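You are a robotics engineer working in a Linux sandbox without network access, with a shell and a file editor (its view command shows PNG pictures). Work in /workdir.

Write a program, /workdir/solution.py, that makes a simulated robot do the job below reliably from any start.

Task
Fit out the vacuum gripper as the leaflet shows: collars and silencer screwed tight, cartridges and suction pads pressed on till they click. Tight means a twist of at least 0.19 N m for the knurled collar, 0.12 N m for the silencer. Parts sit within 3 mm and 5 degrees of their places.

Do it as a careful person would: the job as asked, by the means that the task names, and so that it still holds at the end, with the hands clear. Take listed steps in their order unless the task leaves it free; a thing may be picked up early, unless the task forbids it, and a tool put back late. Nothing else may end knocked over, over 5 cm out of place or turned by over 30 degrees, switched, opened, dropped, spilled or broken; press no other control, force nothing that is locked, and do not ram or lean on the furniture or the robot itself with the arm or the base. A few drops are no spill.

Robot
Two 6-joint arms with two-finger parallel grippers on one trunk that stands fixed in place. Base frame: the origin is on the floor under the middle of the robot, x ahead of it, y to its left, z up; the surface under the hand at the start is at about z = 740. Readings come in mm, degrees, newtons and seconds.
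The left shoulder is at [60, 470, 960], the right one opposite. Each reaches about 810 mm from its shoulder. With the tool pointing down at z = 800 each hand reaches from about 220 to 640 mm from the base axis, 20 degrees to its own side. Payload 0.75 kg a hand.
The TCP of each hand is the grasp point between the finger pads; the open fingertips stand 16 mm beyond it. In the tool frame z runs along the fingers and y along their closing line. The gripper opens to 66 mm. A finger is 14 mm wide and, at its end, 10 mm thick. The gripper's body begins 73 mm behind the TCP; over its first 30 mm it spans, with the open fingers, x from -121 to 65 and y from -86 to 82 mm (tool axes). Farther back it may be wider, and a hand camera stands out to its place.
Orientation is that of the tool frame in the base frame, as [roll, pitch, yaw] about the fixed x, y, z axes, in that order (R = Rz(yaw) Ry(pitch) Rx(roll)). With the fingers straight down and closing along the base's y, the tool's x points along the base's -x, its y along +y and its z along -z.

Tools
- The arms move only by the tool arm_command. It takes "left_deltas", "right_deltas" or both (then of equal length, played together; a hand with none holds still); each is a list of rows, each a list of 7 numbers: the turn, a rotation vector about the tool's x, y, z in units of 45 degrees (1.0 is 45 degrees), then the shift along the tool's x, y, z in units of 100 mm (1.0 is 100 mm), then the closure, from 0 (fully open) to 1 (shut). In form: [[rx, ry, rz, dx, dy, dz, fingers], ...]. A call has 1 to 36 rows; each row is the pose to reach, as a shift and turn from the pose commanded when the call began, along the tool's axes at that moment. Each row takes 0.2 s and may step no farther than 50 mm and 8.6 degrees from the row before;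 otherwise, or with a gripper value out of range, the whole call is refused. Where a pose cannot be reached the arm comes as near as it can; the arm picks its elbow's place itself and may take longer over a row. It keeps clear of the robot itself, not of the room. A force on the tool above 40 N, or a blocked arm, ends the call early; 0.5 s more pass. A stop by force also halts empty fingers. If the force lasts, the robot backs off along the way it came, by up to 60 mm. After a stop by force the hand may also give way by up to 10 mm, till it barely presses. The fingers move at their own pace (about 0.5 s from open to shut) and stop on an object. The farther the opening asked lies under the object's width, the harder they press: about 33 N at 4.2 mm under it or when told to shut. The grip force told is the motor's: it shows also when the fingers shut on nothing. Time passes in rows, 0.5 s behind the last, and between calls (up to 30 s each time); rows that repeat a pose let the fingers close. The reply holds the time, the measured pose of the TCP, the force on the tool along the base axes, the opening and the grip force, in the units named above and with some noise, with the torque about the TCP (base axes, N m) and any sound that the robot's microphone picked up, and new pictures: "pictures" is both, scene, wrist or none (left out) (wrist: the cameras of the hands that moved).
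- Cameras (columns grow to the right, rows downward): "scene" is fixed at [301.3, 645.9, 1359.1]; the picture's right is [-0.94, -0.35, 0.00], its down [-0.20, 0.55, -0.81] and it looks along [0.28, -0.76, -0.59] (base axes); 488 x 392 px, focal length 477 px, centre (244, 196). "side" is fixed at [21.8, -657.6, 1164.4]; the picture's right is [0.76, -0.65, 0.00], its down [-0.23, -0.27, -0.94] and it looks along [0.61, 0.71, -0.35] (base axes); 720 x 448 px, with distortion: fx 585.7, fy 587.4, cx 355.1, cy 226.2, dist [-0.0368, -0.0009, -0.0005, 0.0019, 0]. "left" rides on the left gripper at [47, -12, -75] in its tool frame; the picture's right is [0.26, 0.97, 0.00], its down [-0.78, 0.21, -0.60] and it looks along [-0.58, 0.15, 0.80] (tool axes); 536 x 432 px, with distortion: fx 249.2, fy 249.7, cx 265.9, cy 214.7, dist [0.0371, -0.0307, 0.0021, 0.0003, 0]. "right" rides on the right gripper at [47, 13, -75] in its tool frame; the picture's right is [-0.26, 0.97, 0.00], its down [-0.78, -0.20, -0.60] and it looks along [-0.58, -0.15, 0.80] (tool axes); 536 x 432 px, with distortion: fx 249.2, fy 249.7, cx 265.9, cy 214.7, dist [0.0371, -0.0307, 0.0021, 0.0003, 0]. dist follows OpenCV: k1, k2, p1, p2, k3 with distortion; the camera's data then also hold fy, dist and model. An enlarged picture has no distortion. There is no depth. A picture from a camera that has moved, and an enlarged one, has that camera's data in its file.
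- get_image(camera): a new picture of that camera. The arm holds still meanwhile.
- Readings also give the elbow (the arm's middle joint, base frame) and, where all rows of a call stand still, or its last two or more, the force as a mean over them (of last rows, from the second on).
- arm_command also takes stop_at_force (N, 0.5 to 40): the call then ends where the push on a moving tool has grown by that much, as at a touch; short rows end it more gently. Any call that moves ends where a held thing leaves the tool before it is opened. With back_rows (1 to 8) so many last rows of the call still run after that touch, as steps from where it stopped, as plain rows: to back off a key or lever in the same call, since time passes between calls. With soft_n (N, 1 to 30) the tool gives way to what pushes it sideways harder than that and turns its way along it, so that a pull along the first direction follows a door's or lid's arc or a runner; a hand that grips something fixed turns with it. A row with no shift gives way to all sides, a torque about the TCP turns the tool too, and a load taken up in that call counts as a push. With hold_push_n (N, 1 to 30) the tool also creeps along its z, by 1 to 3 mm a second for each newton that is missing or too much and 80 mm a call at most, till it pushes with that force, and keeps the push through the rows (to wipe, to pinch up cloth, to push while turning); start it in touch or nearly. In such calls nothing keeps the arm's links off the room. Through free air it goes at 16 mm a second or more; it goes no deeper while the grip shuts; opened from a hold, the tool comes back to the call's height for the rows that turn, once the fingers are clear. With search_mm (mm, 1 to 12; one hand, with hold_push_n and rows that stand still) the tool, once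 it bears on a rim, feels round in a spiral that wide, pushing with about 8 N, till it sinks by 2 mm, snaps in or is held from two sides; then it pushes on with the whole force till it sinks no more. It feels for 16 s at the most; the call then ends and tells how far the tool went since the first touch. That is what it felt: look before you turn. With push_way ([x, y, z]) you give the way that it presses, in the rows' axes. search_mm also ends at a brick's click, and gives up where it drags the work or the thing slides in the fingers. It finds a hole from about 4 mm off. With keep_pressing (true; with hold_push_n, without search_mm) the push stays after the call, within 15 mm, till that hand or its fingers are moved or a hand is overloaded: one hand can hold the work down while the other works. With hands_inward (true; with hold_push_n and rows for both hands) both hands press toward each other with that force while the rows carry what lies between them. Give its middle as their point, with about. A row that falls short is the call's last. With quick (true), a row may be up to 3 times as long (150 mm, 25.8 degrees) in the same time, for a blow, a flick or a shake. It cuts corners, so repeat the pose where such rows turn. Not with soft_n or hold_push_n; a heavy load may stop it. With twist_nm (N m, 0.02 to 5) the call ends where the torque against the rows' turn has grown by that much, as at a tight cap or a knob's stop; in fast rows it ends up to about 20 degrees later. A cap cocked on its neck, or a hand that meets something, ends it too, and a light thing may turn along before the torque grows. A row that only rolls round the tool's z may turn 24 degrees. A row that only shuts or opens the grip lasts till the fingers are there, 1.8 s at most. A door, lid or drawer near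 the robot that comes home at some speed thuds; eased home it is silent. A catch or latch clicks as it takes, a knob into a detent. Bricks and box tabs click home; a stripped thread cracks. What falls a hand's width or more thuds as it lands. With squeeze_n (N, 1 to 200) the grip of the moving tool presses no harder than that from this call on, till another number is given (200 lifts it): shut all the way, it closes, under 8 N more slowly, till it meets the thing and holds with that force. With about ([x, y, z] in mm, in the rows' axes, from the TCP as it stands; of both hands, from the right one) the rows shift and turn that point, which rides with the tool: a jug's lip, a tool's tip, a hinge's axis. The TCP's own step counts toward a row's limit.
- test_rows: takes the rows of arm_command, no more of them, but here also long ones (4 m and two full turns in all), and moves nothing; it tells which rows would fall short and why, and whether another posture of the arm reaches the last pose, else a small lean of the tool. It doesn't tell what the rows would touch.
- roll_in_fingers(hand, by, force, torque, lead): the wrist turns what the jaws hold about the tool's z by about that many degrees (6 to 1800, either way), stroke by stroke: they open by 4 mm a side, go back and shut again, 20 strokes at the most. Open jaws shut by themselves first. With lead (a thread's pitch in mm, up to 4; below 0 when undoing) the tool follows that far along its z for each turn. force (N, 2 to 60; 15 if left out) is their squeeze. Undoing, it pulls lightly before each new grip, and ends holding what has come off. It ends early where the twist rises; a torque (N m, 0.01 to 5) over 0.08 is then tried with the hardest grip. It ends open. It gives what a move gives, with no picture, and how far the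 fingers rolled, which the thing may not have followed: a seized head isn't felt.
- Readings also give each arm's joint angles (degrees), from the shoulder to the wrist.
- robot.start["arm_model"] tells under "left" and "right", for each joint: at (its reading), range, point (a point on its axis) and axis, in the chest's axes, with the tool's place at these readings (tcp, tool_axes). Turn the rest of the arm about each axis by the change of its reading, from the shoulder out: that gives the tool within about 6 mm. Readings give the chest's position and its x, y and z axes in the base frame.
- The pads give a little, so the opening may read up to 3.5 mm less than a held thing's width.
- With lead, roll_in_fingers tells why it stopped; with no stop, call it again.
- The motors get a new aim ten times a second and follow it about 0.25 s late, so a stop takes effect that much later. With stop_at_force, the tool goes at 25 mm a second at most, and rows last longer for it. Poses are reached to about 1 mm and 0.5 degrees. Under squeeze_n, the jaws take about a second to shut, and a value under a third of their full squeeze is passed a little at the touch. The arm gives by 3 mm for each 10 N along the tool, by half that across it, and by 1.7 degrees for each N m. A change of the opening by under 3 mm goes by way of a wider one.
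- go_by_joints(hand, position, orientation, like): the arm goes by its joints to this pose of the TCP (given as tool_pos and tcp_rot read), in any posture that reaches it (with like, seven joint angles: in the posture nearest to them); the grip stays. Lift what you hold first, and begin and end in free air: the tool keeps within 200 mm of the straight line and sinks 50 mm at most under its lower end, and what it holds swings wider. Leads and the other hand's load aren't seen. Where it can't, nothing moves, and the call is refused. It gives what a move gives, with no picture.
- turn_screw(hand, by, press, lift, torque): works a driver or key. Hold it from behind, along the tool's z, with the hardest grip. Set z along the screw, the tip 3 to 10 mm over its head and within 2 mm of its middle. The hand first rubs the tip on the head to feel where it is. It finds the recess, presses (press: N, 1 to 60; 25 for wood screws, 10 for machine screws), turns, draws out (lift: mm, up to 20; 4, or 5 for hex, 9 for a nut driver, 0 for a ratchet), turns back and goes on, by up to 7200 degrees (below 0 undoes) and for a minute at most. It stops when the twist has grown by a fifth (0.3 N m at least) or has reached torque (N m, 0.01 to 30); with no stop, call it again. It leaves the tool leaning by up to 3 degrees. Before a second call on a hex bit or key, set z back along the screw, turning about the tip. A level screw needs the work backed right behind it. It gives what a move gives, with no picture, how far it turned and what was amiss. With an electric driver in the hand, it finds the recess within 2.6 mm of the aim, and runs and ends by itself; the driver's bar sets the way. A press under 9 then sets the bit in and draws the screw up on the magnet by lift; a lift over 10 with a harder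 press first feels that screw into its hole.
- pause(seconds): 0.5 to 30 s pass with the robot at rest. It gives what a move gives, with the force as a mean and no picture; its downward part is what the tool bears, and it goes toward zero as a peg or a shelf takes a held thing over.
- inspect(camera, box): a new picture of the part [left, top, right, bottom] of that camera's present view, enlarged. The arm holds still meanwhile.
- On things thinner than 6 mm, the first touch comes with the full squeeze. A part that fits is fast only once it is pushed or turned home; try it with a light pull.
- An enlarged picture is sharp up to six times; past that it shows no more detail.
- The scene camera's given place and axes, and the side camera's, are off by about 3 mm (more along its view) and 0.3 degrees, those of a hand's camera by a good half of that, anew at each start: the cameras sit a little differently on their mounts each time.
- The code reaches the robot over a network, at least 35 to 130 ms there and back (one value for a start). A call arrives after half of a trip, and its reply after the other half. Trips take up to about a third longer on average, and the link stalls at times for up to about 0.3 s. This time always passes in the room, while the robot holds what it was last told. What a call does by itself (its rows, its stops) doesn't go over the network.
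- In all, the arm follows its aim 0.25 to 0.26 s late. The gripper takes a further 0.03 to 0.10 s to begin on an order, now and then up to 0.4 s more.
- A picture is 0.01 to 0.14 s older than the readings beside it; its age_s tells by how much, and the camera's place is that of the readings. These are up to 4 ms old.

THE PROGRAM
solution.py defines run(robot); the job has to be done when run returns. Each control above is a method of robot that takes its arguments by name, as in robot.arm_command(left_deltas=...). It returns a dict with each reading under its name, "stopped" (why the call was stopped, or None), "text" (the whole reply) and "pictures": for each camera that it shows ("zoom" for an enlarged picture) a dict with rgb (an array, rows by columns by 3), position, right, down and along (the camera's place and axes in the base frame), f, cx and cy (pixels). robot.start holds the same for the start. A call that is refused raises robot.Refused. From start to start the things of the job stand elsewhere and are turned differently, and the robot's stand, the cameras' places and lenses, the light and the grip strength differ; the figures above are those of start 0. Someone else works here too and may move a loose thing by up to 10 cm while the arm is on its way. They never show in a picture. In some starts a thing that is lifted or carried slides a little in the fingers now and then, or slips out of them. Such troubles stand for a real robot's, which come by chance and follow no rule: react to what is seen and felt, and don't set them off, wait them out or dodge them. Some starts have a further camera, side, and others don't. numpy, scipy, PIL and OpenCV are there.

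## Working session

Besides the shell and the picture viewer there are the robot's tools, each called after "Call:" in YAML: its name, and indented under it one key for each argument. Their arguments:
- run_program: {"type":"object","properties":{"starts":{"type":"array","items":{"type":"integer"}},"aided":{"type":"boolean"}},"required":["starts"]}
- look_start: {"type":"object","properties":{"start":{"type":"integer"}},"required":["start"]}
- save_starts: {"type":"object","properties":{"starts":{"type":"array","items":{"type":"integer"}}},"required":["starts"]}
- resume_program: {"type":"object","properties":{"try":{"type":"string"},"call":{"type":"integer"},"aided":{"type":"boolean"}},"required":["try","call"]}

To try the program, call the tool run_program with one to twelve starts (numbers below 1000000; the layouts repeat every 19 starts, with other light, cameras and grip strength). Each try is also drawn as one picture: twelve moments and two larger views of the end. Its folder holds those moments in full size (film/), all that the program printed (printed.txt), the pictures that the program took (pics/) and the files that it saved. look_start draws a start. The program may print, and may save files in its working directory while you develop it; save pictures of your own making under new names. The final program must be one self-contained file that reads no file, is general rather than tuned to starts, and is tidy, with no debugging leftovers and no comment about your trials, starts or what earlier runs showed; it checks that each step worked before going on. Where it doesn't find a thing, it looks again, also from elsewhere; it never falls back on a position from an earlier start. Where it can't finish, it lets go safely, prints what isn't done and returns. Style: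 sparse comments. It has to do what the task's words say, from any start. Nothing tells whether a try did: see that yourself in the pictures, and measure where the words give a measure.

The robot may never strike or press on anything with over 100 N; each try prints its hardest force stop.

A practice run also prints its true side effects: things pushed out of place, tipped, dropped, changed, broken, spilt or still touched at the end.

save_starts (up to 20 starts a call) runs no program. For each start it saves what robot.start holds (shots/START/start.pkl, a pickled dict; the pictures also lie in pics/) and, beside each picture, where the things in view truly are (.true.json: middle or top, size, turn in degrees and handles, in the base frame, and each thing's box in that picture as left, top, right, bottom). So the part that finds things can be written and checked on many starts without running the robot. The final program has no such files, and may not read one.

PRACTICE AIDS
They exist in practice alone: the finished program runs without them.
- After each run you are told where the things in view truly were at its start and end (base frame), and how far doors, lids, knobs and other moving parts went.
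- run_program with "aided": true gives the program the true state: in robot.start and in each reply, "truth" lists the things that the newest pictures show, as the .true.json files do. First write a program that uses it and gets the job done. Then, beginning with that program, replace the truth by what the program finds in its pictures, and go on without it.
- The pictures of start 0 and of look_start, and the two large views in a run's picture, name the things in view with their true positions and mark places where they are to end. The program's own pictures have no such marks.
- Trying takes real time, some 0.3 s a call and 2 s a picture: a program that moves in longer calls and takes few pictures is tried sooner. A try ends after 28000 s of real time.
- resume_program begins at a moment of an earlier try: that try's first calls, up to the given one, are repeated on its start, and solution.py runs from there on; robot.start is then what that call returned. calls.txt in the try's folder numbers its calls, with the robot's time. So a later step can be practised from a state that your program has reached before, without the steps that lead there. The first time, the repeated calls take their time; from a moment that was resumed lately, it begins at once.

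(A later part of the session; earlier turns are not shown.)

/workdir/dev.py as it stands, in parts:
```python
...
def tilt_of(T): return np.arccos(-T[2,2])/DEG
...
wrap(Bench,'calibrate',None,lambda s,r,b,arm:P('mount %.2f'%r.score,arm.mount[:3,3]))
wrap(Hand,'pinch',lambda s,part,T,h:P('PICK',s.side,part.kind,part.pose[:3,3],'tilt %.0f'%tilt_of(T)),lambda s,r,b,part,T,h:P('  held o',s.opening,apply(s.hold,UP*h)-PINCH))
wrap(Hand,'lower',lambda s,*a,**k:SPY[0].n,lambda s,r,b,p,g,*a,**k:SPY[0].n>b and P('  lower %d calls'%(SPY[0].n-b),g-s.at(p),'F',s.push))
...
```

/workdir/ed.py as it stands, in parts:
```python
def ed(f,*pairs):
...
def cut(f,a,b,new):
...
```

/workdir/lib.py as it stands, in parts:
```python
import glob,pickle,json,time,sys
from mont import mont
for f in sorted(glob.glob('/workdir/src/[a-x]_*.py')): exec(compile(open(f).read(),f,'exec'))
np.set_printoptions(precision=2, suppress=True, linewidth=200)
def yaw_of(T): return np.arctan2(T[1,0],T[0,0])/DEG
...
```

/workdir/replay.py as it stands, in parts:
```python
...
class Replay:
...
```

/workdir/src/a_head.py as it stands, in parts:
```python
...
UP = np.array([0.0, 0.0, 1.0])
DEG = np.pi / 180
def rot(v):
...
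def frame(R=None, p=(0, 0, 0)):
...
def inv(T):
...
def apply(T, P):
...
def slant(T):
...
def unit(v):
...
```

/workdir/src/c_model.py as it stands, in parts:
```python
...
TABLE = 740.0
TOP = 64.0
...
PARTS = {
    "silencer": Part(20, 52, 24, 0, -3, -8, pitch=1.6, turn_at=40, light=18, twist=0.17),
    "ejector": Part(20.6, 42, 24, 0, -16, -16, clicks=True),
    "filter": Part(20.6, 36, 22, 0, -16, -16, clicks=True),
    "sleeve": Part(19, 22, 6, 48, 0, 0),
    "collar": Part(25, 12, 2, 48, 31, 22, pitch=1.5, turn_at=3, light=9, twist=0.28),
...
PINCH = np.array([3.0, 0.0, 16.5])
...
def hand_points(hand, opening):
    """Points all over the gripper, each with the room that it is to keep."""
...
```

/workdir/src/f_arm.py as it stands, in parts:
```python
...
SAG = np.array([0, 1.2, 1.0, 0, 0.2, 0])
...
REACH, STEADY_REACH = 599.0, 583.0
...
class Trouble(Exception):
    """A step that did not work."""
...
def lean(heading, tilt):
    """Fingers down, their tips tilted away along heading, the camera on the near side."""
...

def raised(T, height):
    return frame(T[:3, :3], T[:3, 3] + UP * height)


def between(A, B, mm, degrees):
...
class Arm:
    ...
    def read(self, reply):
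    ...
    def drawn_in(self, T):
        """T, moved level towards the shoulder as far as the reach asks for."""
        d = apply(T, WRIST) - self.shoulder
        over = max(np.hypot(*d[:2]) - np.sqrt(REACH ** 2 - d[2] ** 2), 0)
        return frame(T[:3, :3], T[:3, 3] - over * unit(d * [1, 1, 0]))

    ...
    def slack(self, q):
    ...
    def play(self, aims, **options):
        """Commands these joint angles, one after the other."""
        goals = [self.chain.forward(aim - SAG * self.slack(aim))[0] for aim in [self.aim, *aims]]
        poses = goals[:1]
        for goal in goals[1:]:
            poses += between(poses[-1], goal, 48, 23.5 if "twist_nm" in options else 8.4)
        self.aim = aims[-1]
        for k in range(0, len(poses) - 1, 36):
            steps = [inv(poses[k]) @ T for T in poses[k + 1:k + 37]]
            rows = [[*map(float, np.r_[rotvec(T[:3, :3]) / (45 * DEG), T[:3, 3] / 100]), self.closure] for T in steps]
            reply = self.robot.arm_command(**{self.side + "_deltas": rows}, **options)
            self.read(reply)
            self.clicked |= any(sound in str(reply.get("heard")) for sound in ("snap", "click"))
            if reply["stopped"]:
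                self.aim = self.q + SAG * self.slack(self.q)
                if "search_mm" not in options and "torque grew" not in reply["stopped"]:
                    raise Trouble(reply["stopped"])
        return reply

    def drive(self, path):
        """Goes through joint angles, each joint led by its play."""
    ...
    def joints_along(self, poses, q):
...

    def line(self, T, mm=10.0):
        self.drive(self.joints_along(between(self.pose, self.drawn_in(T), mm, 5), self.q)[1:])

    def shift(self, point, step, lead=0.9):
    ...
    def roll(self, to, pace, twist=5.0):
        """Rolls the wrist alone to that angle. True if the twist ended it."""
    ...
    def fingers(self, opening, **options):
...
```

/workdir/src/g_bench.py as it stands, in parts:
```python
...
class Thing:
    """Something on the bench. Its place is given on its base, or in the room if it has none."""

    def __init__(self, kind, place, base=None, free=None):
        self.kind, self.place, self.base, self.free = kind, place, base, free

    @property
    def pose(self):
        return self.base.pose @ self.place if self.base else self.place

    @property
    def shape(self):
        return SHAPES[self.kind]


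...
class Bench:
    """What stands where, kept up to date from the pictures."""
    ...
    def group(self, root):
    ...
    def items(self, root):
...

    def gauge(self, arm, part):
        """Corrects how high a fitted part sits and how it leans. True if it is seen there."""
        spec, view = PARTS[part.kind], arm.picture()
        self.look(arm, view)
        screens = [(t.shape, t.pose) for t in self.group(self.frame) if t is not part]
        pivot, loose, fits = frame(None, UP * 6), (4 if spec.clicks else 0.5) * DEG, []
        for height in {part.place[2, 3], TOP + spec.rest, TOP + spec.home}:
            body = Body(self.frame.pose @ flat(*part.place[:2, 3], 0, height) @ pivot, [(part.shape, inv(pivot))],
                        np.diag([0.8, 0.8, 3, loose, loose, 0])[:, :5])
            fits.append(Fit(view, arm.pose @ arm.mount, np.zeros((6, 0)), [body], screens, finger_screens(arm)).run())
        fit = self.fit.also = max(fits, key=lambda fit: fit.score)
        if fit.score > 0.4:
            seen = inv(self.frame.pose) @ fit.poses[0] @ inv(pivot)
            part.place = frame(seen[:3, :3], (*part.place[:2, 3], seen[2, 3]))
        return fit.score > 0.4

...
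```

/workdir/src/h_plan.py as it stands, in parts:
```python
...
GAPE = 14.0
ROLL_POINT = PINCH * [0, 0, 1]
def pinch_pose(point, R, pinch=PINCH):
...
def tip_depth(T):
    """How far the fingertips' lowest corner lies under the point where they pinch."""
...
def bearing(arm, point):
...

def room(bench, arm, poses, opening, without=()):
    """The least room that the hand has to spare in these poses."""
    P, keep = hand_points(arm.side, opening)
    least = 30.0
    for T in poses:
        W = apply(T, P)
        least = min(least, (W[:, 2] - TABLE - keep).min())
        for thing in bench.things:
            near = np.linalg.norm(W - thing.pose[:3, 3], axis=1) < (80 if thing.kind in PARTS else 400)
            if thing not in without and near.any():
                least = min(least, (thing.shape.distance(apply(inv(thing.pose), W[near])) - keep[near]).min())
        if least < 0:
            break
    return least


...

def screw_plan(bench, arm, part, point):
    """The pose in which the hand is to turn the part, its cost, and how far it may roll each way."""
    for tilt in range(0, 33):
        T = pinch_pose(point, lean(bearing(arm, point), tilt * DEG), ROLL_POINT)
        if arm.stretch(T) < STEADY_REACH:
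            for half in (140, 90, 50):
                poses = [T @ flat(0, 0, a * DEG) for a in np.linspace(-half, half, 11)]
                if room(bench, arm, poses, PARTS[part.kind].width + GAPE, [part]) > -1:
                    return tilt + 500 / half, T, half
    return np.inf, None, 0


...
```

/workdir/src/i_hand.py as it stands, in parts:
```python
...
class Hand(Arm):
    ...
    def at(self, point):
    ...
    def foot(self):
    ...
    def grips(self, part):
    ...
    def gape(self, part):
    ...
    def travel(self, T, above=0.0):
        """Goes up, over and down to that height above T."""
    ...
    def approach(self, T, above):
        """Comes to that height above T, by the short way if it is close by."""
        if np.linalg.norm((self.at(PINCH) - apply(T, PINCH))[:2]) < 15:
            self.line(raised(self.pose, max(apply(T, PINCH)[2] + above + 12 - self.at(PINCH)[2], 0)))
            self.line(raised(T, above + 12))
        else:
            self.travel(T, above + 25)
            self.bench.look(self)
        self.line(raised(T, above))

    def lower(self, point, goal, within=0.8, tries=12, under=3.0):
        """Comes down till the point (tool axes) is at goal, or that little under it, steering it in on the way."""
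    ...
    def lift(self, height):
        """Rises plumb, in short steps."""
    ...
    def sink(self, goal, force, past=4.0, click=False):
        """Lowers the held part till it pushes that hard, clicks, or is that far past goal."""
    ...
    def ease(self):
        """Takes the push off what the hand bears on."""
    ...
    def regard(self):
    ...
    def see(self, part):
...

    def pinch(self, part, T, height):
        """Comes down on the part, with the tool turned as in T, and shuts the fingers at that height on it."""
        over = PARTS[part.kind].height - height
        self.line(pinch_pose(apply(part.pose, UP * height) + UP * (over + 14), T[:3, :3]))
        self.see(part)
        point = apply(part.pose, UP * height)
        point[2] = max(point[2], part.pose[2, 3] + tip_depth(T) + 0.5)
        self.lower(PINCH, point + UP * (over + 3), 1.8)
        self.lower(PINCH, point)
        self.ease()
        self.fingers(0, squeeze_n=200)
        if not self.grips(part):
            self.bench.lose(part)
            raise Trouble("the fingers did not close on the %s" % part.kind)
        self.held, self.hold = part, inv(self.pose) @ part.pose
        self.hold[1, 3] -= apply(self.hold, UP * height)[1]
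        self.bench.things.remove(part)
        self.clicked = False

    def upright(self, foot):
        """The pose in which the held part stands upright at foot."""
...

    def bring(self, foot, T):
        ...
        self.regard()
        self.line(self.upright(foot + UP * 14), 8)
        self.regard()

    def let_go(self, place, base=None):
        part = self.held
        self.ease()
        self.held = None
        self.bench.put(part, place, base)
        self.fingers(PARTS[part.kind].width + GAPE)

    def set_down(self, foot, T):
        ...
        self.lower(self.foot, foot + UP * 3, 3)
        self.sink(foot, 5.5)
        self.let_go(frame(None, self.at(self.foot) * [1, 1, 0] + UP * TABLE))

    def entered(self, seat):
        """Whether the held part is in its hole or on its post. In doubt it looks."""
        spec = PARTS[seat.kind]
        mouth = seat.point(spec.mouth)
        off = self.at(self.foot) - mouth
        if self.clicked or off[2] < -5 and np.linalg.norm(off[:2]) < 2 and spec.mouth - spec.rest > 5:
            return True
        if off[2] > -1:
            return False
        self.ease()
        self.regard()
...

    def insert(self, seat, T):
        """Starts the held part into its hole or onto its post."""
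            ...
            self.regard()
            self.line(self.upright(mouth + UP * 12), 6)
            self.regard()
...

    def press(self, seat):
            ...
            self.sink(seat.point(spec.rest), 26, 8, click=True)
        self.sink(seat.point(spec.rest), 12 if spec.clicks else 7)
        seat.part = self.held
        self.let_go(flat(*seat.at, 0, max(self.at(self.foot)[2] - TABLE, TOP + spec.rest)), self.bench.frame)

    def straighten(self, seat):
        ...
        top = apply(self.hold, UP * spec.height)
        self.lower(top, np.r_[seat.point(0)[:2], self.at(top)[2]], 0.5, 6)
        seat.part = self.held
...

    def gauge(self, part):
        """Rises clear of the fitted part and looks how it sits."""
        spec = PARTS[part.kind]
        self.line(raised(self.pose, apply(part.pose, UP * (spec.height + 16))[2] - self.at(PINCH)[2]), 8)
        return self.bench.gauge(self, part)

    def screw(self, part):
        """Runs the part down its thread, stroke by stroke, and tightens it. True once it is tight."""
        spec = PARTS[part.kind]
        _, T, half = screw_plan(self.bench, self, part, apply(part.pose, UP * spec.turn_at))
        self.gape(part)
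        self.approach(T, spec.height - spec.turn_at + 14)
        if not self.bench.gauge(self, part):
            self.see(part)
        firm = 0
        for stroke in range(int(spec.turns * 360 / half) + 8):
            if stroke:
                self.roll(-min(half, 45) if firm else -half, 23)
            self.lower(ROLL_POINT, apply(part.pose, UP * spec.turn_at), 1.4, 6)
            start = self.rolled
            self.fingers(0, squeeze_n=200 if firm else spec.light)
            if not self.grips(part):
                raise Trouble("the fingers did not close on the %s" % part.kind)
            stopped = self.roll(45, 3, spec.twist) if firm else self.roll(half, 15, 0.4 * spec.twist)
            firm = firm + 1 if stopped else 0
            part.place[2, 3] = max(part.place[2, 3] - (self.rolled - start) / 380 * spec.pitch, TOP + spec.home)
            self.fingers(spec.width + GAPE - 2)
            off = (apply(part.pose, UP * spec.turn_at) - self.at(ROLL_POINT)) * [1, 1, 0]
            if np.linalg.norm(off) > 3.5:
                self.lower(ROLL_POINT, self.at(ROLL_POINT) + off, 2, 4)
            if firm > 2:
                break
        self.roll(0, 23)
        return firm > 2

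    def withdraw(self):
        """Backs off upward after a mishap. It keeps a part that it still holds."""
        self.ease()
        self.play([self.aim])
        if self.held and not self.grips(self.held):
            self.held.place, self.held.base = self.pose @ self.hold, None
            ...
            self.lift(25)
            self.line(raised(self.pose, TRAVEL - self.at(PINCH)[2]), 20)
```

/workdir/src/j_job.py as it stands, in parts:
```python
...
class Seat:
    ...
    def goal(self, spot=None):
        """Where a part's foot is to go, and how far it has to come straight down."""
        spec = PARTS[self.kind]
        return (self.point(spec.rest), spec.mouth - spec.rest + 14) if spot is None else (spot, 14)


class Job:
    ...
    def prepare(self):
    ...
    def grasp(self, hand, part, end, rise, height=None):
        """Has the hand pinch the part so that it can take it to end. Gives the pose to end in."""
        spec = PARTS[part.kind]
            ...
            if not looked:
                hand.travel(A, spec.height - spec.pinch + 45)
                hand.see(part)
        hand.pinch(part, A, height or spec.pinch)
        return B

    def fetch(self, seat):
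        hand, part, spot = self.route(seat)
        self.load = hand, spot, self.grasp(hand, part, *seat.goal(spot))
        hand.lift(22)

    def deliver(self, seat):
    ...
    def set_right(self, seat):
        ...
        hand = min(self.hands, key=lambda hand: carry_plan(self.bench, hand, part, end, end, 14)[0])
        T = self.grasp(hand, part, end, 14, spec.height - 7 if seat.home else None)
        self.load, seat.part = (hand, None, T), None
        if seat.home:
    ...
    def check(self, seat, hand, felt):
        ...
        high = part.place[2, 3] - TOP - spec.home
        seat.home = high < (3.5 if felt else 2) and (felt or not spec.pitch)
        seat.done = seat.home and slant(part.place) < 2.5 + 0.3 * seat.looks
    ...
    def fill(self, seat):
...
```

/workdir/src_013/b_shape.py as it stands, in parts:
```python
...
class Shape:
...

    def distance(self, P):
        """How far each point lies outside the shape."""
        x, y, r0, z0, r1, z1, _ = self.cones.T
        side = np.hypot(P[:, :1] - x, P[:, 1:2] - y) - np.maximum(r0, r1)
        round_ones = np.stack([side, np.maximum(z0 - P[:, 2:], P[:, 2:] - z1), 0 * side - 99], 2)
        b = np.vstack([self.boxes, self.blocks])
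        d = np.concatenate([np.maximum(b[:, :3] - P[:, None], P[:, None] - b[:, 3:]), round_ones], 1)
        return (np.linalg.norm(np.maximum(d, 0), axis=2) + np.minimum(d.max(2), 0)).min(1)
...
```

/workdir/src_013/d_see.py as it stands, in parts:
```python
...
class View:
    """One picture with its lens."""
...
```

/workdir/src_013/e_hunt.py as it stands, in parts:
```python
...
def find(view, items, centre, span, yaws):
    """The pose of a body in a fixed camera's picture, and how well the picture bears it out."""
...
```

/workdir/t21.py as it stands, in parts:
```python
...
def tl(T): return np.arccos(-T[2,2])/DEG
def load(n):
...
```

```bash
cd /workdir && rm -rf src_019 && cp -r src src_019 && sed -i "s#glob.glob('/workdir/src/\[a-x\]_\*.py')#glob.glob('/workdir/'+os.environ.get('SRC','src')+'/[a-x]_*.py')#; s/^import glob,pickle,json,time,sys/import glob,pickle,json,time,sys,os/" lib.py && cat > t38.py <<'E'
from replay import *
run=sys.argv[1]; R=Replay(run); OUT=[]
g0=Bench.gauge
def g(s,arm,part):
    place=part.place.copy(); r=g0(s,arm,part); rep=R.L[R.i-1][3]
    th=[t for t in rep.get('truth') or [] if 'centre' in t and 'tilt' in t and 'board' not in t['name']]
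    p=apply(part.pose,UP*PARTS[part.kind].height/2); t=min(th,key=lambda t:np.linalg.norm(t['centre']-p))
    OUT.append(dict(n=R.i,file=rep['file'],eye=arm.pose@arm.mount,mount=arm.mount,pose=arm.pose,opening=arm.opening,frame=s.frame.pose,kind=part.kind,place=place,others=[(t.kind,t.pose) for t in s.group(s.frame) if t is not part],truth=t))
    return r
Bench.gauge=g
Job.report=lambda s,w:None
try:
    job=Job(R); job.prepare()
    for k,seat in enumerate(job.seats):
        if all(s.done for s in job.seats[:k] if s.at==seat.at): job.fill(seat)
except (Done,IndexError) as e: print(run,'diverged',e)
print(run,R.i,len(R.L),len(OUT)); pickle.dump(OUT,open(f'runs/{run}/gauges.pkl','wb'))
E
(for s in 1 3 4 7 10 12 15 16; do echo 019_start$s; done | SRC=src_019 xargs -P2 -n1 python3 t38.py > o38.txt 2>&1 &) ; cat src/d_see.py src/e_hunt.py; cat ed.py; cat t21.py
```

```text
# ---------------------------------------------------------------- seeing

class View:
    """One picture with its lens."""

    def __init__(self, pic):
        self.rgb = pic["rgb"]
        self.focal = np.array([pic["f"], pic.get("fy", pic["f"])])
        self.centre = np.array([pic["cx"], pic["cy"]]) - 0.5
        self.dist = pic.get("dist", [0] * 5)
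        u, _, vt = np.linalg.svd(np.array([pic["right"], pic["down"], pic["along"]], float).T)
        self.pose = frame(u @ vt, pic["position"])
        self.size = np.array(self.rgb.shape[1::-1])
        self.tone = cv2.GaussianBlur(np.sqrt(self.rgb.astype(np.float32) + 12), (0, 0), 0.7)
        self.maps, self.hues = None, {}

    def pixels(self, Q):
        x, y = (Q[:, :2] / np.maximum(Q[:, 2:], 1.0)).T
        k1, k2, p1, p2, k3 = self.dist
        r2 = np.minimum(x * x + y * y, 2.5)
        g = 1 + r2 * (k1 + r2 * (k2 + r2 * k3))
        return self.focal * np.c_[x * g + 2 * p1 * x * y + p2 * (r2 + 2 * x * x),
                                  y * g + p1 * (r2 + 2 * y * y) + 2 * p2 * x * y] + self.centre

    def tint_map(self, hue):
        """A half-size map of where the picture has this hue."""
        if hue not in self.hues:
            h, s, v = cv2.split(cv2.cvtColor(self.rgb.astype(np.float32) / 255, cv2.COLOR_RGB2HSV))
            like = np.exp(-0.5 * (((h - hue + 180) % 360 - 180) / 9) ** 2) * np.clip((s - 0.25) / 0.2, 0, 1)
            like = cv2.dilate(cv2.blur(like * (v > 0.12), (2, 2)), np.ones((5, 5), np.uint8))
            self.hues[hue] = np.pad(like[::2, ::2], 1)
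        return self.hues[hue]

    def tinted(self, hue, Q):
        at = (self.pixels(Q) / 2 + 1).astype(np.float32)[None]
        return cv2.remap(self.tint_map(hue), at, None, cv2.INTER_LINEAR)[0]

    def crossings(self, uv, normal, reach):
        """Offsets and strengths of the edges met along each normal."""
        steps = np.arange(-reach - 1, reach + 2)[None, :, None] * normal[:, None]
        along = np.c_[-normal[:, 1], normal[:, 0]]
        strip = sum(cv2.remap(self.tone, ((uv + o * along)[:, None] + steps).astype(np.float32), None,
                              cv2.INTER_LINEAR, borderMode=cv2.BORDER_REPLICATE) for o in (-1.2, 0, 1.2))
        g = np.linalg.norm(strip[:, 2:] - strip[:, :-2], axis=2) / 3
        a, b, c = g[:, :-2], g[:, 1:-1], g[:, 2:]
        peak = (b > a) & (b >= c)
        offset = np.arange(1 - reach, reach) + peak * 0.5 * (a - c) / np.minimum(a - 2 * b + c, -1e-6)
        strength = peak * b * b / (b * b + 0.6)
        keep = np.argsort(-strength, axis=1)[:, :6]
        return np.take_along_axis(offset, keep, 1), np.take_along_axis(strength, keep, 1)

    def edge_maps(self):
        """Half-size maps of edge strength for six directions, less their clutter."""
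        if self.maps is None:
            gx, gy = (cv2.Sobel(self.tone, cv2.CV_32F, *o, scale=0.25) for o in ((1, 0), (0, 1)))
            xx, yy, xy = (gx * gx).sum(2), (gy * gy).sum(2), (gx * gy).sum(2)
            size, angle = np.hypot(xx - yy, 2 * xy), np.arctan2(2 * xy, xx - yy)
            maps = []
            for k in range(6):
                m = size / (size + 1.2) * np.maximum(np.cos(angle - k * np.pi / 3), 0) ** 2
                m = cv2.dilate(m.astype(np.float32), np.ones((3, 3), np.uint8))[::2, ::2]
                maps.append(np.pad(cv2.GaussianBlur(m, (0, 0), 1.0) - cv2.GaussianBlur(m, (0, 0), 6), 1))
            self.maps = np.array(maps)
        return self.maps


class Body:
    """Shapes that move together. free holds, as columns, the nudges it may be off by (one sigma)."""

    def __init__(self, pose, items, free=None):
        self.pose, self.items = pose, items
        self.free = np.zeros((6, 0)) if free is None else free


def on_table(shift, turn=0.0):
    return np.diag([shift, shift, 0, 0, 0, turn * DEG])[:, [0, 1, 5]]


def behind_fingers(Q, fingers, margin):
    """Which points (camera axes) the convex pieces of the fingers cover."""
    xy = Q[:, :2] / np.maximum(Q[:, 2:], 1.0)
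    covered = np.zeros(len(Q), bool)
    for V in fingers:
        H = cv2.convexHull((V[:, :2] / V[:, 2:]).astype(np.float32))[:, 0].astype(float)
        side = unit(np.roll(H, -1, 0) - H)
        out = np.c_[side[:, 1], -side[:, 0]]
        covered |= (xy @ out.T - (H * out).sum(1) < margin).all(1)
    return covered


class Fit:
    """Lays the edges of some bodies onto a picture, by moving the camera and the bodies."""

    def __init__(self, view, eye, free, bodies, screens=(), fingers=(), margin=0.02):
        self.view, self.eye0, self.bodies = view, eye, bodies
        self.frees = [free] + [b.free for b in bodies]
        self.cuts = np.cumsum([0] + [f.shape[1] for f in self.frees])
        self.screens, self.fingers, self.margin = list(screens), fingers, margin
        self.put(np.zeros(self.cuts[-1]))
        self.score, self.spread = 0.0, np.eye(self.cuts[-1])
        self.hits = self.weights = np.zeros(0)
        self.owner = np.zeros((0, 2), int)

    def put(self, x):
        self.x = x
        moves = [f @ x[a:b] for f, a, b in zip(self.frees, self.cuts, self.cuts[1:])]
        self.eye = nudge(self.eye0, moves[0])
        self.poses = [nudge(b.pose, m) for b, m in zip(self.bodies, moves[1:])]

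    def sample(self):
        """Picks the edge points that are in plain view."""
        view, eye, to_eye = self.view, self.eye[:3, 3], inv(self.eye)
        solids, rows = list(self.screens), [np.zeros((0, 9))]
        for i, (body, pose) in enumerate(zip(self.bodies, self.poses)):
            for j, (shape, place) in enumerate(body.items):
                solids.append((shape, pose @ place))
                e = shape.outline(apply(inv(pose @ place), eye))
                e = e[e[:, 6] > 0]
                rows.append(np.c_[apply(place, e[:, :3]), e[:, 3:6] @ place[:3, :3].T, e[:, 6],
                                  np.full(len(e), i), np.full(len(e), j)])
        self.take(np.vstack(rows))
        P = self.placed()[0]
        Q = apply(to_eye, P)
        uv = view.pixels(Q)
        seen = (Q[:, 2] > 20) & (uv > 4).all(1) & (uv < view.size - 5).all(1)
        seen &= ~behind_fingers(Q, self.fingers, self.margin)
        for shape, pose in solids:
            k, back = np.flatnonzero(seen), inv(pose)
            seen[k] = ~shape.hides(apply(back, P[k]), apply(back, eye))
        self.take(self.rows[seen])
        return len(self.rows) >= 12

    def take(self, rows):
        self.rows, self.weights, self.owner = rows, rows[:, 6], rows[:, 7:].astype(int)
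        self.hits = np.zeros(len(rows))

    def placed(self):
        T = np.array(self.poses)[self.owner[:, 0]]
        arm, tangent = (np.einsum("nij,nj->ni", T[:, :3, :3], self.rows[:, k:k + 3]) for k in (0, 3))
        return arm + T[:, :3, 3], tangent, arm

    def flow(self):
        """Pixels of the points, their normals, and how they move with each unknown."""
        P, tangent, arm = self.placed()
        to_eye = inv(self.eye)
        Q = apply(to_eye, P)
        uv = self.view.pixels(Q)
        G = np.stack([(self.view.pixels(Q + 0.01 * a) - uv) / 0.01 for a in self.eye[:3, :3]], 2)
        t = unit(np.einsum("nij,nj->ni", G, tangent))
        J = np.zeros((len(P), 2, len(self.x)))
        for i, (free, a, b) in enumerate(zip(self.frees, self.cuts, self.cuts[1:])):
            if b > a:
                k = self.owner[:, 0] == i - 1 if i else slice(None)
                lever = arm[k] if i else P - self.eye[:3, 3]
                J[k, :, a:b] = (1 if i else -1) * np.concatenate([G[k], np.cross(lever[:, None], G[k])], 2) @ free
        return uv, np.c_[t[:, 1], -t[:, 0]], J

    def settle(self, widths):
        uv, normal, J = self.flow()
        offsets, strengths = self.view.crossings(uv, normal, int(2.2 * widths[0]) + 2)
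        J = np.einsum("ni,nij->nj", normal, J)
        step = np.zeros(len(self.x))
        for width in widths:
            miss = offsets - (J @ step)[:, None]
            w = strengths * np.exp(-0.5 * (miss / width) ** 2)
            self.hits = w.max(1)
            w *= (self.weights / (w.sum(1) + 0.25) / max(width, 1.5) ** 2)[:, None]
            H = J.T @ (J * w.sum(1)[:, None]) + np.eye(len(step))
            step = np.linalg.solve(H, J.T @ (w * offsets).sum(1) - self.x)
        self.spread = np.linalg.inv(H)
        self.put(self.x + step)
        self.score = float(self.hits @ self.weights / self.weights.sum())

    def guesses(self, count):
        """The best places on a grid along the directions in which the picture is least sure."""
        uv, normal, J = (a[::1 + len(self.rows) // 350] for a in self.flow())
        _, size, ways = np.linalg.svd(J.reshape(-1, J.shape[2]) / np.sqrt(len(J)), full_matrices=False)
        steps = np.ceil(2.8 * size[:4] / 3.5).astype(int)
        while np.prod(2 * steps + 1) > 7000:
            steps = np.floor(steps * 0.9).astype(int)
        grid = np.stack(np.meshgrid(*[np.arange(-n, n + 1) * 2.8 / max(n, 1) for n in steps]), -1)
        grid = grid.reshape(-1, len(steps))
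        grid = grid[(grid ** 2).sum(1) < 11] @ ways[:len(steps)]
        maps = self.view.edge_maps()
        at = (uv / 2 + 1.5).astype(np.float32) + np.tensordot(grid.astype(np.float32) / 2, J.astype(np.float32), (1, 2))
        col, row = (np.clip(at[..., k], 0, maps.shape[2 - k] - 1).astype(np.int32) for k in (0, 1))
        way = np.round(np.arctan2(normal[:, 1], normal[:, 0]) * 6 / np.pi).astype(int) % 6
        worth = maps[way, row, col].mean(1) - 0.002 * (grid ** 2).sum(1)
        found = []
        for _ in range(count):
            k = worth.argmax()
            if np.isfinite(worth[k]):
                found.append(self.x + grid[k])
            worth[np.linalg.norm((grid - grid[k]) @ ways.T * size, axis=1) < 8] = -np.inf
        return found

    def run(self, tries=3):
        if not self.sample():
            return self
        results = []
        for x in [self.x] + (self.guesses(tries) if tries else []):
            self.put(x)
            self.settle((5, 4, 3, 2.5, 2))
            self.settle((2.5, 2, 1.5, 1.2))
            results.append((self.score - 0.002 * self.x @ self.x, len(results), self.x))
        self.put(max(results)[2])
        self.score = 0.0
        if self.sample():
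            self.settle((2.5, 2, 1.5, 1.2))
            self.settle((1.2, 1.0, 1.0))
        return self.run(8) if 0 < tries < 8 and self.score < 0.55 else self

    def support(self, body, item=None):
        """The share of a body's, or of one item's, edges that the picture bears out, and their number."""
        k = self.owner[:, 0] == body
        if item is not None:
            k &= self.owner[:, 1] == item
        return float(self.hits[k] @ self.weights[k] / max(self.weights[k].sum(), 1e-6)), int(k.sum())


def hunt(view, items, centre, span, yaws, count, step=4.0):
    """The likeliest poses on the table of a body, within span of centre."""
    to_eye, eye = inv(view.pose), view.pose[:3, 3]
    (fx, fy), (cx, cy) = view.focal, view.centre
    lens = np.array([[fx / 2, 0, cx / 2 + 1], [0, fy / 2, cy / 2 + 1], [0, 0, 1]]) @ to_eye[:3]
    size = tuple(int(2 * s / step) + 1 for s in span)
    corner = np.array([-span[0], -span[1], 0])

    def swept(image, point):
        H = lens @ np.c_[[step, 0, 0, 0], [0, step, 0, 0], np.r_[point + corner, 1]]
        return cv2.warpPerspective(image, H, size, flags=cv2.WARP_INVERSE_MAP | cv2.INTER_LINEAR)

    worth = np.zeros((len(yaws), size[1], size[0]), np.float32)
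    for total, yaw in zip(worth, yaws):
        pose = flat(centre[0], centre[1], yaw, TABLE)
        placed = [(shape, pose @ place) for shape, place in items]
        edges = [(T, s.outline(apply(inv(T), eye))) for s, T in placed]
        E = np.vstack([np.c_[apply(T, e[:, :3]), e[:, 3:6] @ T[:3, :3].T][e[:, 6] > 0] for T, e in edges])
        for shape, T in placed:
            E = E[~shape.hides(apply(inv(T), E[:, :3]), apply(inv(T), eye))]
        E = E[::1 + len(E) // 130]
        way = view.pixels(apply(to_eye, E[:, :3] + E[:, 3:])) - view.pixels(apply(to_eye, E[:, :3]))
        for point, k in zip(E[:, :3], np.round(np.arctan2(-way[:, 0], way[:, 1]) * 6 / np.pi).astype(int) % 6):
            total += swept(view.edge_maps()[k], point) / len(E)
        tints = [(hue, apply(T, point)) for shape, T in placed for hue, point in shape.tints]
        for hue, point in tints:
            total += swept(view.tint_map(hue), point) * 0.2 / max(len(tints), 4)
    found = []
    for _ in range(count):
        k, row, col = np.unravel_index(worth.argmax(), worth.shape)
        found.append(flat(centre[0] - span[0] + col * step, centre[1] - span[1] + row * step, yaws[k], TABLE))
        near = np.cos(np.asarray(yaws) - yaws[k]) > np.cos(20 * DEG)
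        worth[near, max(row - 4, 0):row + 5, max(col - 4, 0):col + 5] = -1
    return found


def find(view, items, centre, span, yaws):
    """The pose of a body in a fixed camera's picture, and how well the picture bears it out."""
    best = (0.0, None)
    for pose in hunt(view, items, centre, span, yaws, 4):
        fit = Fit(view, view.pose, np.zeros((6, 0)), [Body(pose, items, on_table(5, 3))]).run(0)
        tints = [view.tinted(hue, apply(inv(view.pose) @ fit.poses[0] @ place, [point]))[0]
                 for shape, place in items for hue, point in shape.tints]
        score = fit.score + 0.3 * (np.mean(tints) - 0.8 if tints else 0)
        best = max(best, (score, fit.poses[0]), key=first)
    return best


def ed(f,*pairs):
    f='/workdir/'+(f if '.' in f else 'src/'+f+'.py'); s=open(f).read()
    for a,b in zip(pairs[::2],pairs[1::2]):
        assert s.count(a)==1,(f,s.count(a),a); s=s.replace(a,b)
    open(f,'w').write(s)
def cut(f,a,b,new):
    f='/workdir/'+(f if '.' in f else 'src/'+f+'.py'); s=open(f).read(); i=s.index(a); j=s.index(b,i+1) if b else len(s)
    open(f,'w').write(s[:i]+new+s[j:])
from lib import *
am=pickle.load(open('runs/011_start7/log.pkl','rb'))[0]
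class Fake:
    def __init__(s,n): s.start=pickle.load(open('shots/%d/start.pkl'%n,'rb')); s.start['arm_model']=am
    def get_image(s,camera): return s.start
def tl(T): return np.arccos(-T[2,2])/DEG
def load(n):
    job=Job(Fake(n)); job.bench.survey(); return job
if __name__=='__main__':
  for n in map(int,sys.argv[1:]):
    job=load(n); b=job.bench; out=[]; t0=time.process_time()
    for seat in job.seats:
        spec=PARTS[seat.kind]; s=seat.kind[:3]+' '
        try:
            while not seat.part:
                hand,part,spot=job.route(seat)
                end,rise=(seat.point(spec.rest),spec.mouth-spec.rest+14) if spot is None else (spot,14)
                c,A,B=carry_plan(b,hand,part,part.pose[:3,3],end,rise); s+='%s%.0f'%(hand.side[0],tl(A))
                if spot is None: part.base=b.frame; part.place=flat(*seat.at,0,TOP+spec.rest); seat.part=part
                else: part.base=None; part.place=frame(None,spot); s+='(%d,%d)'%tuple(np.round(apply(inv(b.frame.pose),spot)[:2]))
            if spec.pitch:
                pt=apply(seat.part.pose,UP*spec.turn_at); (c,T,half),h=min(((screw_plan(b,h,seat.part,pt),h) for h in job.hands),key=lambda p:p[0][0]); s+=' S%s%.0f/%d'%(h.side[0],tl(T),half)
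        except Exception as e: s+=' FAIL '+str(e)
        out.append(s)
    print(n,'%.0fs'%(time.process_time()-t0),' | '.join(out),flush=True)
```

```bash
cd /workdir && python3 - <<'E'
from ed import *
ed('b_shape','''    def distance(self, P):
        """How far each point lies outside the shape."""
        x, y, r0, z0, r1, z1, _ = self.cones.T
        side = np.hypot(P[:, :1] - x, P[:, 1:2] - y) - np.maximum(r0, r1)
        round_ones = np.stack([side, np.maximum(z0 - P[:, 2:], P[:, 2:] - z1), 0 * side - 99], 2)
        b = np.vstack([self.boxes, self.blocks])
''','''    def distance(self, P, rise=0.0):
        """How far each point stays outside the shape while it rises that far."""
        x, y, r0, z0, r1, z1, _ = self.cones.T
        side = np.hypot(P[:, :1] - x, P[:, 1:2] - y) - np.maximum(r0, r1)
        round_ones = np.stack([side, np.maximum(z0 - rise - P[:, 2:], P[:, 2:] - z1), 0 * side - 99], 2)
        b = np.vstack([self.boxes, self.blocks]) - [0, 0, rise, 0, 0, 0]
''')
ed('f_arm','''        self.aim = aims[-1]
        for k in range(0, len(poses) - 1, 36):''','''        for k in range(0, len(poses) - 1, 36):''',
'''            self.read(reply)
            self.clicked |= any(sound in str(reply.get("heard")) for sound in ("snap", "click"))
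            if reply["stopped"]:
                self.aim = self.q + SAG * self.slack(self.q)
                if "search_mm" not in options and "torque grew" not in reply["stopped"]:
                    raise Trouble(reply["stopped"])
''','''            self.aim = aims[-1]
            self.read(reply)
            self.clicked |= any(sound in str(reply.get("heard")) for sound in ("snap", "click"))
            if reply["stopped"] or "search_mm" in options:
                self.aim = self.q + SAG * self.slack(self.q)
                if "search_mm" not in options and "torque grew" not in reply["stopped"]:
                    raise Trouble(reply["stopped"])
''',
'''    def line(self, T, mm=10.0):
        self.drive(self.joints_along(between(self.pose, self.drawn_in(T), mm, 5), self.q)[1:])
''','''    def line(self, *goals, mm=10.0):
        poses = [self.pose]
        for T in goals:
            poses += between(poses[-1], self.drawn_in(T), mm, 5)
        self.drive(self.joints_along(poses[1:], self.q)[1:])
''')
cut('h_plan','def room(','def screw_plan','''def moved(T, by):
    return frame(T[:3, :3], T[:3, 3] + by)


def room(bench, arm, poses, opening, without=(), rise=0.0):
    """The least room that the hand has to spare in these poses, and as it rises from them."""
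    P, keep = hand_points(arm.side, opening)
    least = 30.0
    for T in poses:
        W = apply(T, P)
        least = min(least, (W[:, 2] - TABLE - keep).min())
        for thing in bench.things:
            near = np.linalg.norm((W - thing.pose[:3, 3])[:, :2], axis=1) < (60 if thing.kind in PARTS else 400)
            if least >= 0 and thing not in without and near.any():
                clear = thing.shape.distance(apply(inv(thing.pose), W[near]), rise) - keep[near]
                least = min(least, clear.min())
    return least


def covered(bench, part, foot):
    """Whether a part that stands there would meet the fixture on its way up."""
    spec = PARTS[part.kind]
    top = apply(inv(bench.frame.pose), [foot + UP * spec.height])
    return foot[2] < TABLE + 30 and bench.frame.shape.distance(top, TOP)[0] < spec.width / 2 + 2


@dataclass
class Stance:
    """A pose in which the hand pinches a part, and the step aside from there to where the way up is free."""
    cost: float = np.inf
    pose: np.ndarray = None
    aside: np.ndarray = None


def stance(bench, arm, part, foot, tilt, rise):
    """The best way to pinch the part at foot with that tilt, and to lift it by rise."""
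    spec = PARTS[part.kind]
    point, opening, best = foot + UP * spec.pinch, spec.width + GAPE, Stance()
    for back in (0, 14, 28) if foot[2] < TABLE + 30 else (0,):
        for turn in (0, 12, -12, 25, -25, 40, -40, 60, -60, 85, -85):
            heading = bearing(arm, point) + turn * DEG
            T = pinch_pose(point, lean(heading, tilt * DEG))
            T = raised(T, max(tip_depth(T) + 1.0 - spec.pinch, 0))
            aside = rot(UP * heading) @ (-back, 0, min(back, 9))
            stretch = max(arm.stretch(T), arm.stretch(raised(T, rise)))
            cost = 0.05 * abs(turn) + 0.4 * max(stretch - 572, 0) + 0.5 * back
            if stretch < REACH - 8 and cost < best.cost and not covered(bench, part, foot + aside):
                spare = room(bench, arm, [moved(T, aside), arm.drawn_in(moved(T, aside + UP * 48))], opening, [part], 48)
                if spare > 0 and back:
                    spare = min(spare, room(bench, arm, [T, moved(T, aside / 2)], opening, [part]))
                if spare > 0 and cost + 2 * max(3 - spare, 0) < best.cost:
                    best = Stance(cost + 2 * max(3 - spare, 0), T, aside)
    return best


def carry_plan(bench, arm, part, start, end, rise, bound=np.inf):
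    """The cheapest way for one hand to take the part from start to end: its cost, and the two stances."""
    best = (bound, None, None)
    for tilt in range(0, 41, 3):
        if tilt < best[0]:
            B = stance(bench, arm, part, end, tilt, rise)
            if tilt + B.cost < best[0] and not B.aside.any():
                A = stance(bench, arm, part, start, tilt, 25)
                best = min(best, (tilt + A.cost + B.cost, A, B), key=first)
    return best


''')
ed('h_plan','''def moved(T, by):
    return frame(T[:3, :3], T[:3, 3] + by)


''','')
ed('f_arm','''def raised(T, height):
    return frame(T[:3, :3], T[:3, 3] + UP * height)
''','''def moved(T, by):
    return frame(T[:3, :3], T[:3, 3] + by)


def raised(T, height):
    return moved(T, UP * height)
''','return frame(T[:3, :3], T[:3, 3] - over * unit(d * [1, 1, 0]))','return moved(T, -over * unit(d * [1, 1, 0]))')
cut('i_hand','    def pinch(self','        self.ease()\n        self.fingers(0, sq','''    def pinch(self, part, stance, height):
        """Comes down on the part, with the tool turned as in the stance, and shuts the fingers at that height on it."""
        T, over = stance.pose, PARTS[part.kind].height - height
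        self.line(pinch_pose(apply(part.pose, UP * height) + stance.aside * [1, 1, 0] + UP * (over + 14), T[:3, :3]))
        self.see(part)
        point = apply(part.pose, UP * height)
        point[2] = max(point[2], part.pose[2, 3] + tip_depth(T) + 0.5)
        self.lower(PINCH, point + (stance.aside if stance.aside.any() else UP * (over + 3)), 1.8)
        self.lower(PINCH, point)
''')
ed('i_hand','''    def upright(self, foot):''','''    def take_out(self, aside):
        """Lifts the held part off its pin, and out from under the fixture if it stands there."""
        if aside.any():
            self.lift(aside[2] + 1)
            self.lower(PINCH, self.at(PINCH) + aside * [1, 1, 0], 2, 4)
        self.lift(22)

    def upright(self, foot):''',
'self.line(self.upright(foot + UP * 14), 8)','self.line(self.upright(foot + UP * 14), mm=8)',
'self.line(self.upright(mouth + UP * 12), 6)','self.line(self.upright(mouth + UP * 12), mm=6)',
'TRAVEL - self.at(PINCH)[2]), 20)','TRAVEL - self.at(PINCH)[2]), mm=20)',
'''        part = self.held
        self.ease()
        self.held = None
''','''        part, self.held = self.held, None
''',
'''        self.sink(foot, 5.5)
''','''        self.sink(foot, 5.5)
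        self.ease()
''',
'''        self.sink(seat.point(spec.rest), 12 if spec.clicks else 7)
''','''        self.sink(seat.point(spec.rest), 12 if spec.clicks else 5.5)
        if spec.depth > 5:
            self.ease()
''',
'''self.at(top)[2]], 0.5, 6)''','''self.at(top)[2] - 1], 0.5, 6)''',
'''            self.line(raised(self.pose, max(apply(T, PINCH)[2] + above + 12 - self.at(PINCH)[2], 0)))
            self.line(raised(T, above + 12))
''','''            self.line(raised(self.pose, max(apply(T, PINCH)[2] + above + 12 - self.at(PINCH)[2], 0)), raised(T, above + 12))
''')
cut('i_hand','    def entered(self','    def insert(self','''    def entered(self, seat):
        """Whether the held part is in its hole or on its post. In doubt it looks."""
        spec = PARTS[seat.kind]
        mouth = seat.point(spec.mouth)
        if not self.clicked and (spec.depth < 5 or -5 < self.at(self.foot)[2] - mouth[2] < -1):
            self.regard()
        off = self.at(self.foot) - mouth
        return self.clicked or off[2] < -min(4.0, 0.55 * spec.depth) and np.linalg.norm(off[:2]) < 4.5

''')
cut('i_hand','    def gauge(self','    def withdraw','''    def gauge(self, part):
        """Rises clear of the fitted part, leans back to see it from the side, and looks how it sits."""
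        spec = PARTS[part.kind]
        clear = self.drawn_in(raised(self.pose, apply(part.pose, UP * (spec.height + 16))[2] - self.at(PINCH)[2]))
        for tilt in (24, 16, 0):
            T = pinch_pose(apply(clear, PINCH), clear[:3, :3] @ rot([0, min(slant(clear) - tilt, 0) * DEG, 0]))
            if room(self.bench, self, [T], spec.width + GAPE) > 2:
                break
        self.line(clear, T, mm=8)
        return self.bench.gauge(self, part)

    def screw(self, part):
        """Runs the part down its thread, stroke by stroke, and tightens it. True once it is tight."""
        spec = PARTS[part.kind]
        _, T, half = screw_plan(self.bench, self, part, apply(part.pose, UP * spec.turn_at))
        self.gape(part)
        self.approach(T, spec.height - spec.turn_at + 14)
        if not self.bench.gauge(self, part):
            self.see(part)
        firm, tight = False, 0
        for stroke in range(int(spec.turns * 360 / half) + 12):
            if stroke:
                self.roll(-50 if firm else -half, 23)
            self.lower(ROLL_POINT, apply(part.pose, UP * spec.turn_at), 1.4, 6)
            self.fingers(0, squeeze_n=200 if firm else spec.light)
            if not self.grips(part):
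                raise Trouble("the fingers did not close on the %s" % part.kind)
            start = self.rolled
            stopped = self.roll(-5, 3, spec.twist) if firm else self.roll(half, 15, 0.4 * spec.twist)
            turned = self.rolled - start
            part.place[2, 3] = max(part.place[2, 3] - turned / 380 * spec.pitch, TOP + spec.home)
            tight = tight + (turned < 25) if firm and stopped else 0
            firm = stopped or not firm and part.place[2, 3] <= TOP + spec.home
            self.fingers(spec.width + GAPE - 2)
            off = (apply(part.pose, UP * spec.turn_at) - self.at(ROLL_POINT)) * [1, 1, 0]
            if np.linalg.norm(off) > 3.5:
                self.lower(ROLL_POINT, self.at(ROLL_POINT) + off, 2, 4)
            if tight > 1:
                break
        self.roll(0, 23)
        return tight > 1

''')
ed('c_model','''    @property
    def turns(self):''','''    @property
    def depth(self):
        return self.mouth - self.rest

    @property
    def turns(self):''','turn_at=40, light=18','turn_at=41, light=13')
ed('j_job','spec.mouth - spec.rest + 14','spec.depth + 14',
'''Gives the pose to end in."""''','''Gives the two stances."""''',
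'''hand.travel(A, spec.height - spec.pinch + 45)''','''hand.travel(moved(A.pose, A.aside), spec.height - spec.pinch + 45)''',
'''        return B

''','''        return A, B

''',
'''        self.load = hand, spot, self.grasp(hand, part, *seat.goal(spot))
        hand.lift(22)
''','''        A, B = self.grasp(hand, part, *seat.goal(spot))
        self.load = hand, spot, B.pose
        hand.take_out(A.aside)
''',
'''        T = self.grasp(hand, part, end, 14, spec.height - 7 if seat.home else None)
        self.load, seat.part = (hand, None, T), None''','''        _, B = self.grasp(hand, part, end, 14, spec.height - 7 if seat.home else None)
        self.load, seat.part = (hand, None, B.pose), None''',
'''seat.home = high < (3.5 if felt else 2) and (felt or not spec.pitch)''','''seat.home = high < 2 + 0.4 * felt * seat.looks and (felt or not spec.pitch)''')
ed('dev.py',"part.pose[:3,3],'tilt %.0f'%tilt_of(T))","part.pose[:3,3],'tilt %.0f'%tilt_of(T.pose),T.aside if T.aside.any() else '')")
ed('t21.py',"s+='%s%.0f'%(hand.side[0],tl(A))","s+='%s%.0f%s'%(hand.side[0],tl(A.pose),'*%.0f'%np.linalg.norm(A.aside[:2]) if A.aside.any() else '')")
E
cat o38.txt; python3 t21.py 11 12 16
```

```text
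019_start1 1106 1114 42
019_start3 1095 1103 30
11 88s sil r27 Sl18/140 | eje r21(-110,-45)l12 | fil r18 | sle l18 | sle l3 | sle l24*14(-110,-60)r24 | sle l30 | col l18 Sl13/140 | col l0 Sl0/140 | col l0(-110,0)r24 Sr19/140 | col l30 Sr0/140 | lar r0(-110,-45)l18 | lar r6(-110,-15)l3 | sma r24 | sma r3
12 25s sil r30 Sl0/140 | eje r21(-80,-150)l0 | fil r24 | sle l0 | sle l0 | sle l9 | sle l12 | col l0 Sl0/140 | col l0 Sl0/140 | col l9 Sl5/140 | col l0 Sl0/140 | lar l33 | lar l39 | sma r24 | sma r9
16 32s sil r27 Sl0/140 | eje r18(-110,-60)l0 | fil r18 | sle l0 | sle l0 | sle l27 | sle l12 | col l0 Sl0/140 | col l0 Sl0/140 | col l30 Sr14/140 | col l12 Sr0/140 | lar r0(-110,-45)l0 | lar r3(-110,-30)l0 | sma r18 | sma r12
```

```bash
cd /workdir && ls shots | tr '\n' ' '; cat > t39.py <<'E'
from lib import *
for n in sorted(map(int,os.listdir('shots'))):
    st=pickle.load(open('shots/%d/start.pkl'%n,'rb')); b=Bench(None); out=[]
    for cam in ('scene','side'):
        if cam not in st['pictures']: continue
        v=View(st['pictures'][cam]); out.append(cam)
        for root in [b.frame]+b.boards:
            s,T=find(v,b.items(root),(480,0),(240,480),np.arange(0,360,6)*DEG); out.append('%.2f(%d,%d,%d)'%(s,T[0,3],T[1,3],yaw_of(T)))
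        s,T=find(v,b.items(b.leaflet),(700,0),(150,300),np.arange(-40,41,2)*DEG); out.append('%.2f(%d,%d,%d)'%(s,T[0,3],T[1,3],yaw_of(T)))
    print(n,*out,flush=True)
E
timeout 560 python3 t39.py; cat o38.txt
```

```text
0 1 10 11 12 13 14 15 16 17 18 2 3 4 5 6 7 8 9 0 scene 0.61(510,18,0) 0.83(568,204,-4) 0.78(532,-237,-11) 0.70(713,-91,0) side 0.63(512,24,0) 0.44(570,212,-4) 0.73(536,-233,-11) 0.68(720,-81,0)
1 scene 0.67(413,14,0) 0.68(507,164,-32) 0.84(508,-141,9) 0.91(681,-93,-2) side 0.75(410,15,0) 0.84(504,166,-32) 0.62(504,-140,10) 0.79(681,-105,-1)
2 scene 0.63(513,23,0) 0.72(546,235,-20) 0.80(580,-186,11) 0.94(773,123,-3) side 0.62(508,22,0) 0.79(543,232,-21) 0.63(574,-184,12) 0.78(769,113,-3)
3 scene 0.68(512,29,0) 0.73(500,264,0) 0.83(592,-189,-30) 0.89(788,-44,-8) side 0.57(510,18,0) 0.78(499,254,0) 0.67(591,-200,-30) 0.86(787,-60,-8)
4 scene 0.69(402,-77,0) 0.71(370,127,4) 0.83(425,-317,-10) 0.92(679,11,5) side 0.72(409,-75,0) 0.74(378,130,3) 0.75(433,-313,-10) 0.68(691,16,5)
5 scene 0.73(508,20,0) 0.71(489,194,-1) 0.86(585,-244,-2) 0.86(670,81,4) side 0.38(506,25,0) 0.70(487,200,-1) 0.65(581,-236,-1) 0.75(669,82,3)
6 scene 0.60(519,18,0) 0.76(578,215,-16) 0.77(511,-250,-15) 0.81(802,137,-10) side 0.48(511,13,0) 0.77(573,211,-16) 0.68(502,-258,-14) 0.82(797,124,-11)
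7 scene 0.71(359,-28,0) 0.81(427,144,-28) 0.92(442,-218,17) 0.94(641,-16,10) side 0.48(358,-27,0) 0.82(424,147,-28) 0.70(440,-215,17) 0.82(642,-16,10)
8 scene 0.70(508,14,0) 0.71(541,233,-14) 0.71(494,-231,25) 0.85(764,58,3) side 0.70(508,15,0) 0.76(543,230,-14) 0.76(496,-227,25) 0.84(766,66,3)
9 scene 0.72(517,17,0) 0.77(507,238,-9) 0.70(535,-199,-13) 0.81(771,-47,19) side 0.71(511,16,0) 0.72(500,237,-9) 0.76(531,-197,-12) 0.77(768,-43,19)
10 scene 0.63(510,15,0) 0.72(583,233,-21) 0.88(525,-250,1) 0.95(789,1,5) side 0.61(504,24,0) 0.77(580,241,-20) 0.70(519,-240,2) 0.77(782,7,5)
11 scene 0.70(514,19,0) 0.82(510,198,-31) 0.75(527,-165,-10) 0.87(677,-15,0) side 0.41(507,16,0) 0.74(504,195,-31) 0.43(519,-165,-10) 0.58(668,-19,0)
12 scene 0.64(409,121,0) 0.66(453,283,-21) 0.75(503,-128,-22) 0.90(659,236,-6) side 0.51(407,112,0) 0.80(454,277,-20) 0.69(501,-141,-21) 0.78(662,223,-7)
13 scene 0.76(514,17,0) 0.82(544,215,30) 0.90(582,-229,19) 0.88(740,119,10) side 0.49(509,22,0) 0.75(539,220,30) 0.56(575,-221,21) 0.75(728,125,11)
14 scene 0.69(509,19,0) 0.77(524,257,17) 0.77(539,-176,0) 0.86(773,124,4) side 0.77(511,18,0) 0.78(527,252,18) 0.75(542,-174,0) 0.82(773,128,4)
15 scene 0.67(358,-125,0) 0.70(371,66,1) 0.86(432,-320,21) 0.93(623,9,-10) side 0.64(358,-134,0) 0.81(370,60,2) 0.68(433,-330,22) 0.84(626,0,-10)
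16 scene 0.69(452,61,0) 0.70(483,246,-20) 0.84(504,-141,-27) 0.87(719,-42,14) side 0.58(461,72,0) 0.81(493,261,-21) 0.53(514,-132,-27) 0.77(739,-35,14)
17 scene 0.62(509,17,0) 0.68(480,191,-9) 0.78(605,-167,9) 0.92(790,-31,0) side 0.60(514,17,0) 0.81(485,194,-8) 0.61(611,-168,10) 0.78(795,-33,0)
18 scene 0.63(508,16,0) 0.73(536,224,29) 0.83(514,-244,-13) 0.94(753,8,-16) side 0.68(508,9,0) 0.79(536,224,29) 0.71(513,-256,-13) 0.72(753,0,-17)
019_start1 1106 1114 42
019_start3 1095 1103 30
019_start4 986 994 30
019_start7 955 963 29
019_start12 1183 1191 44
019_start10 1033 1041 26
019_start15 1214 1222 39
019_start16 1403 1411 61
```

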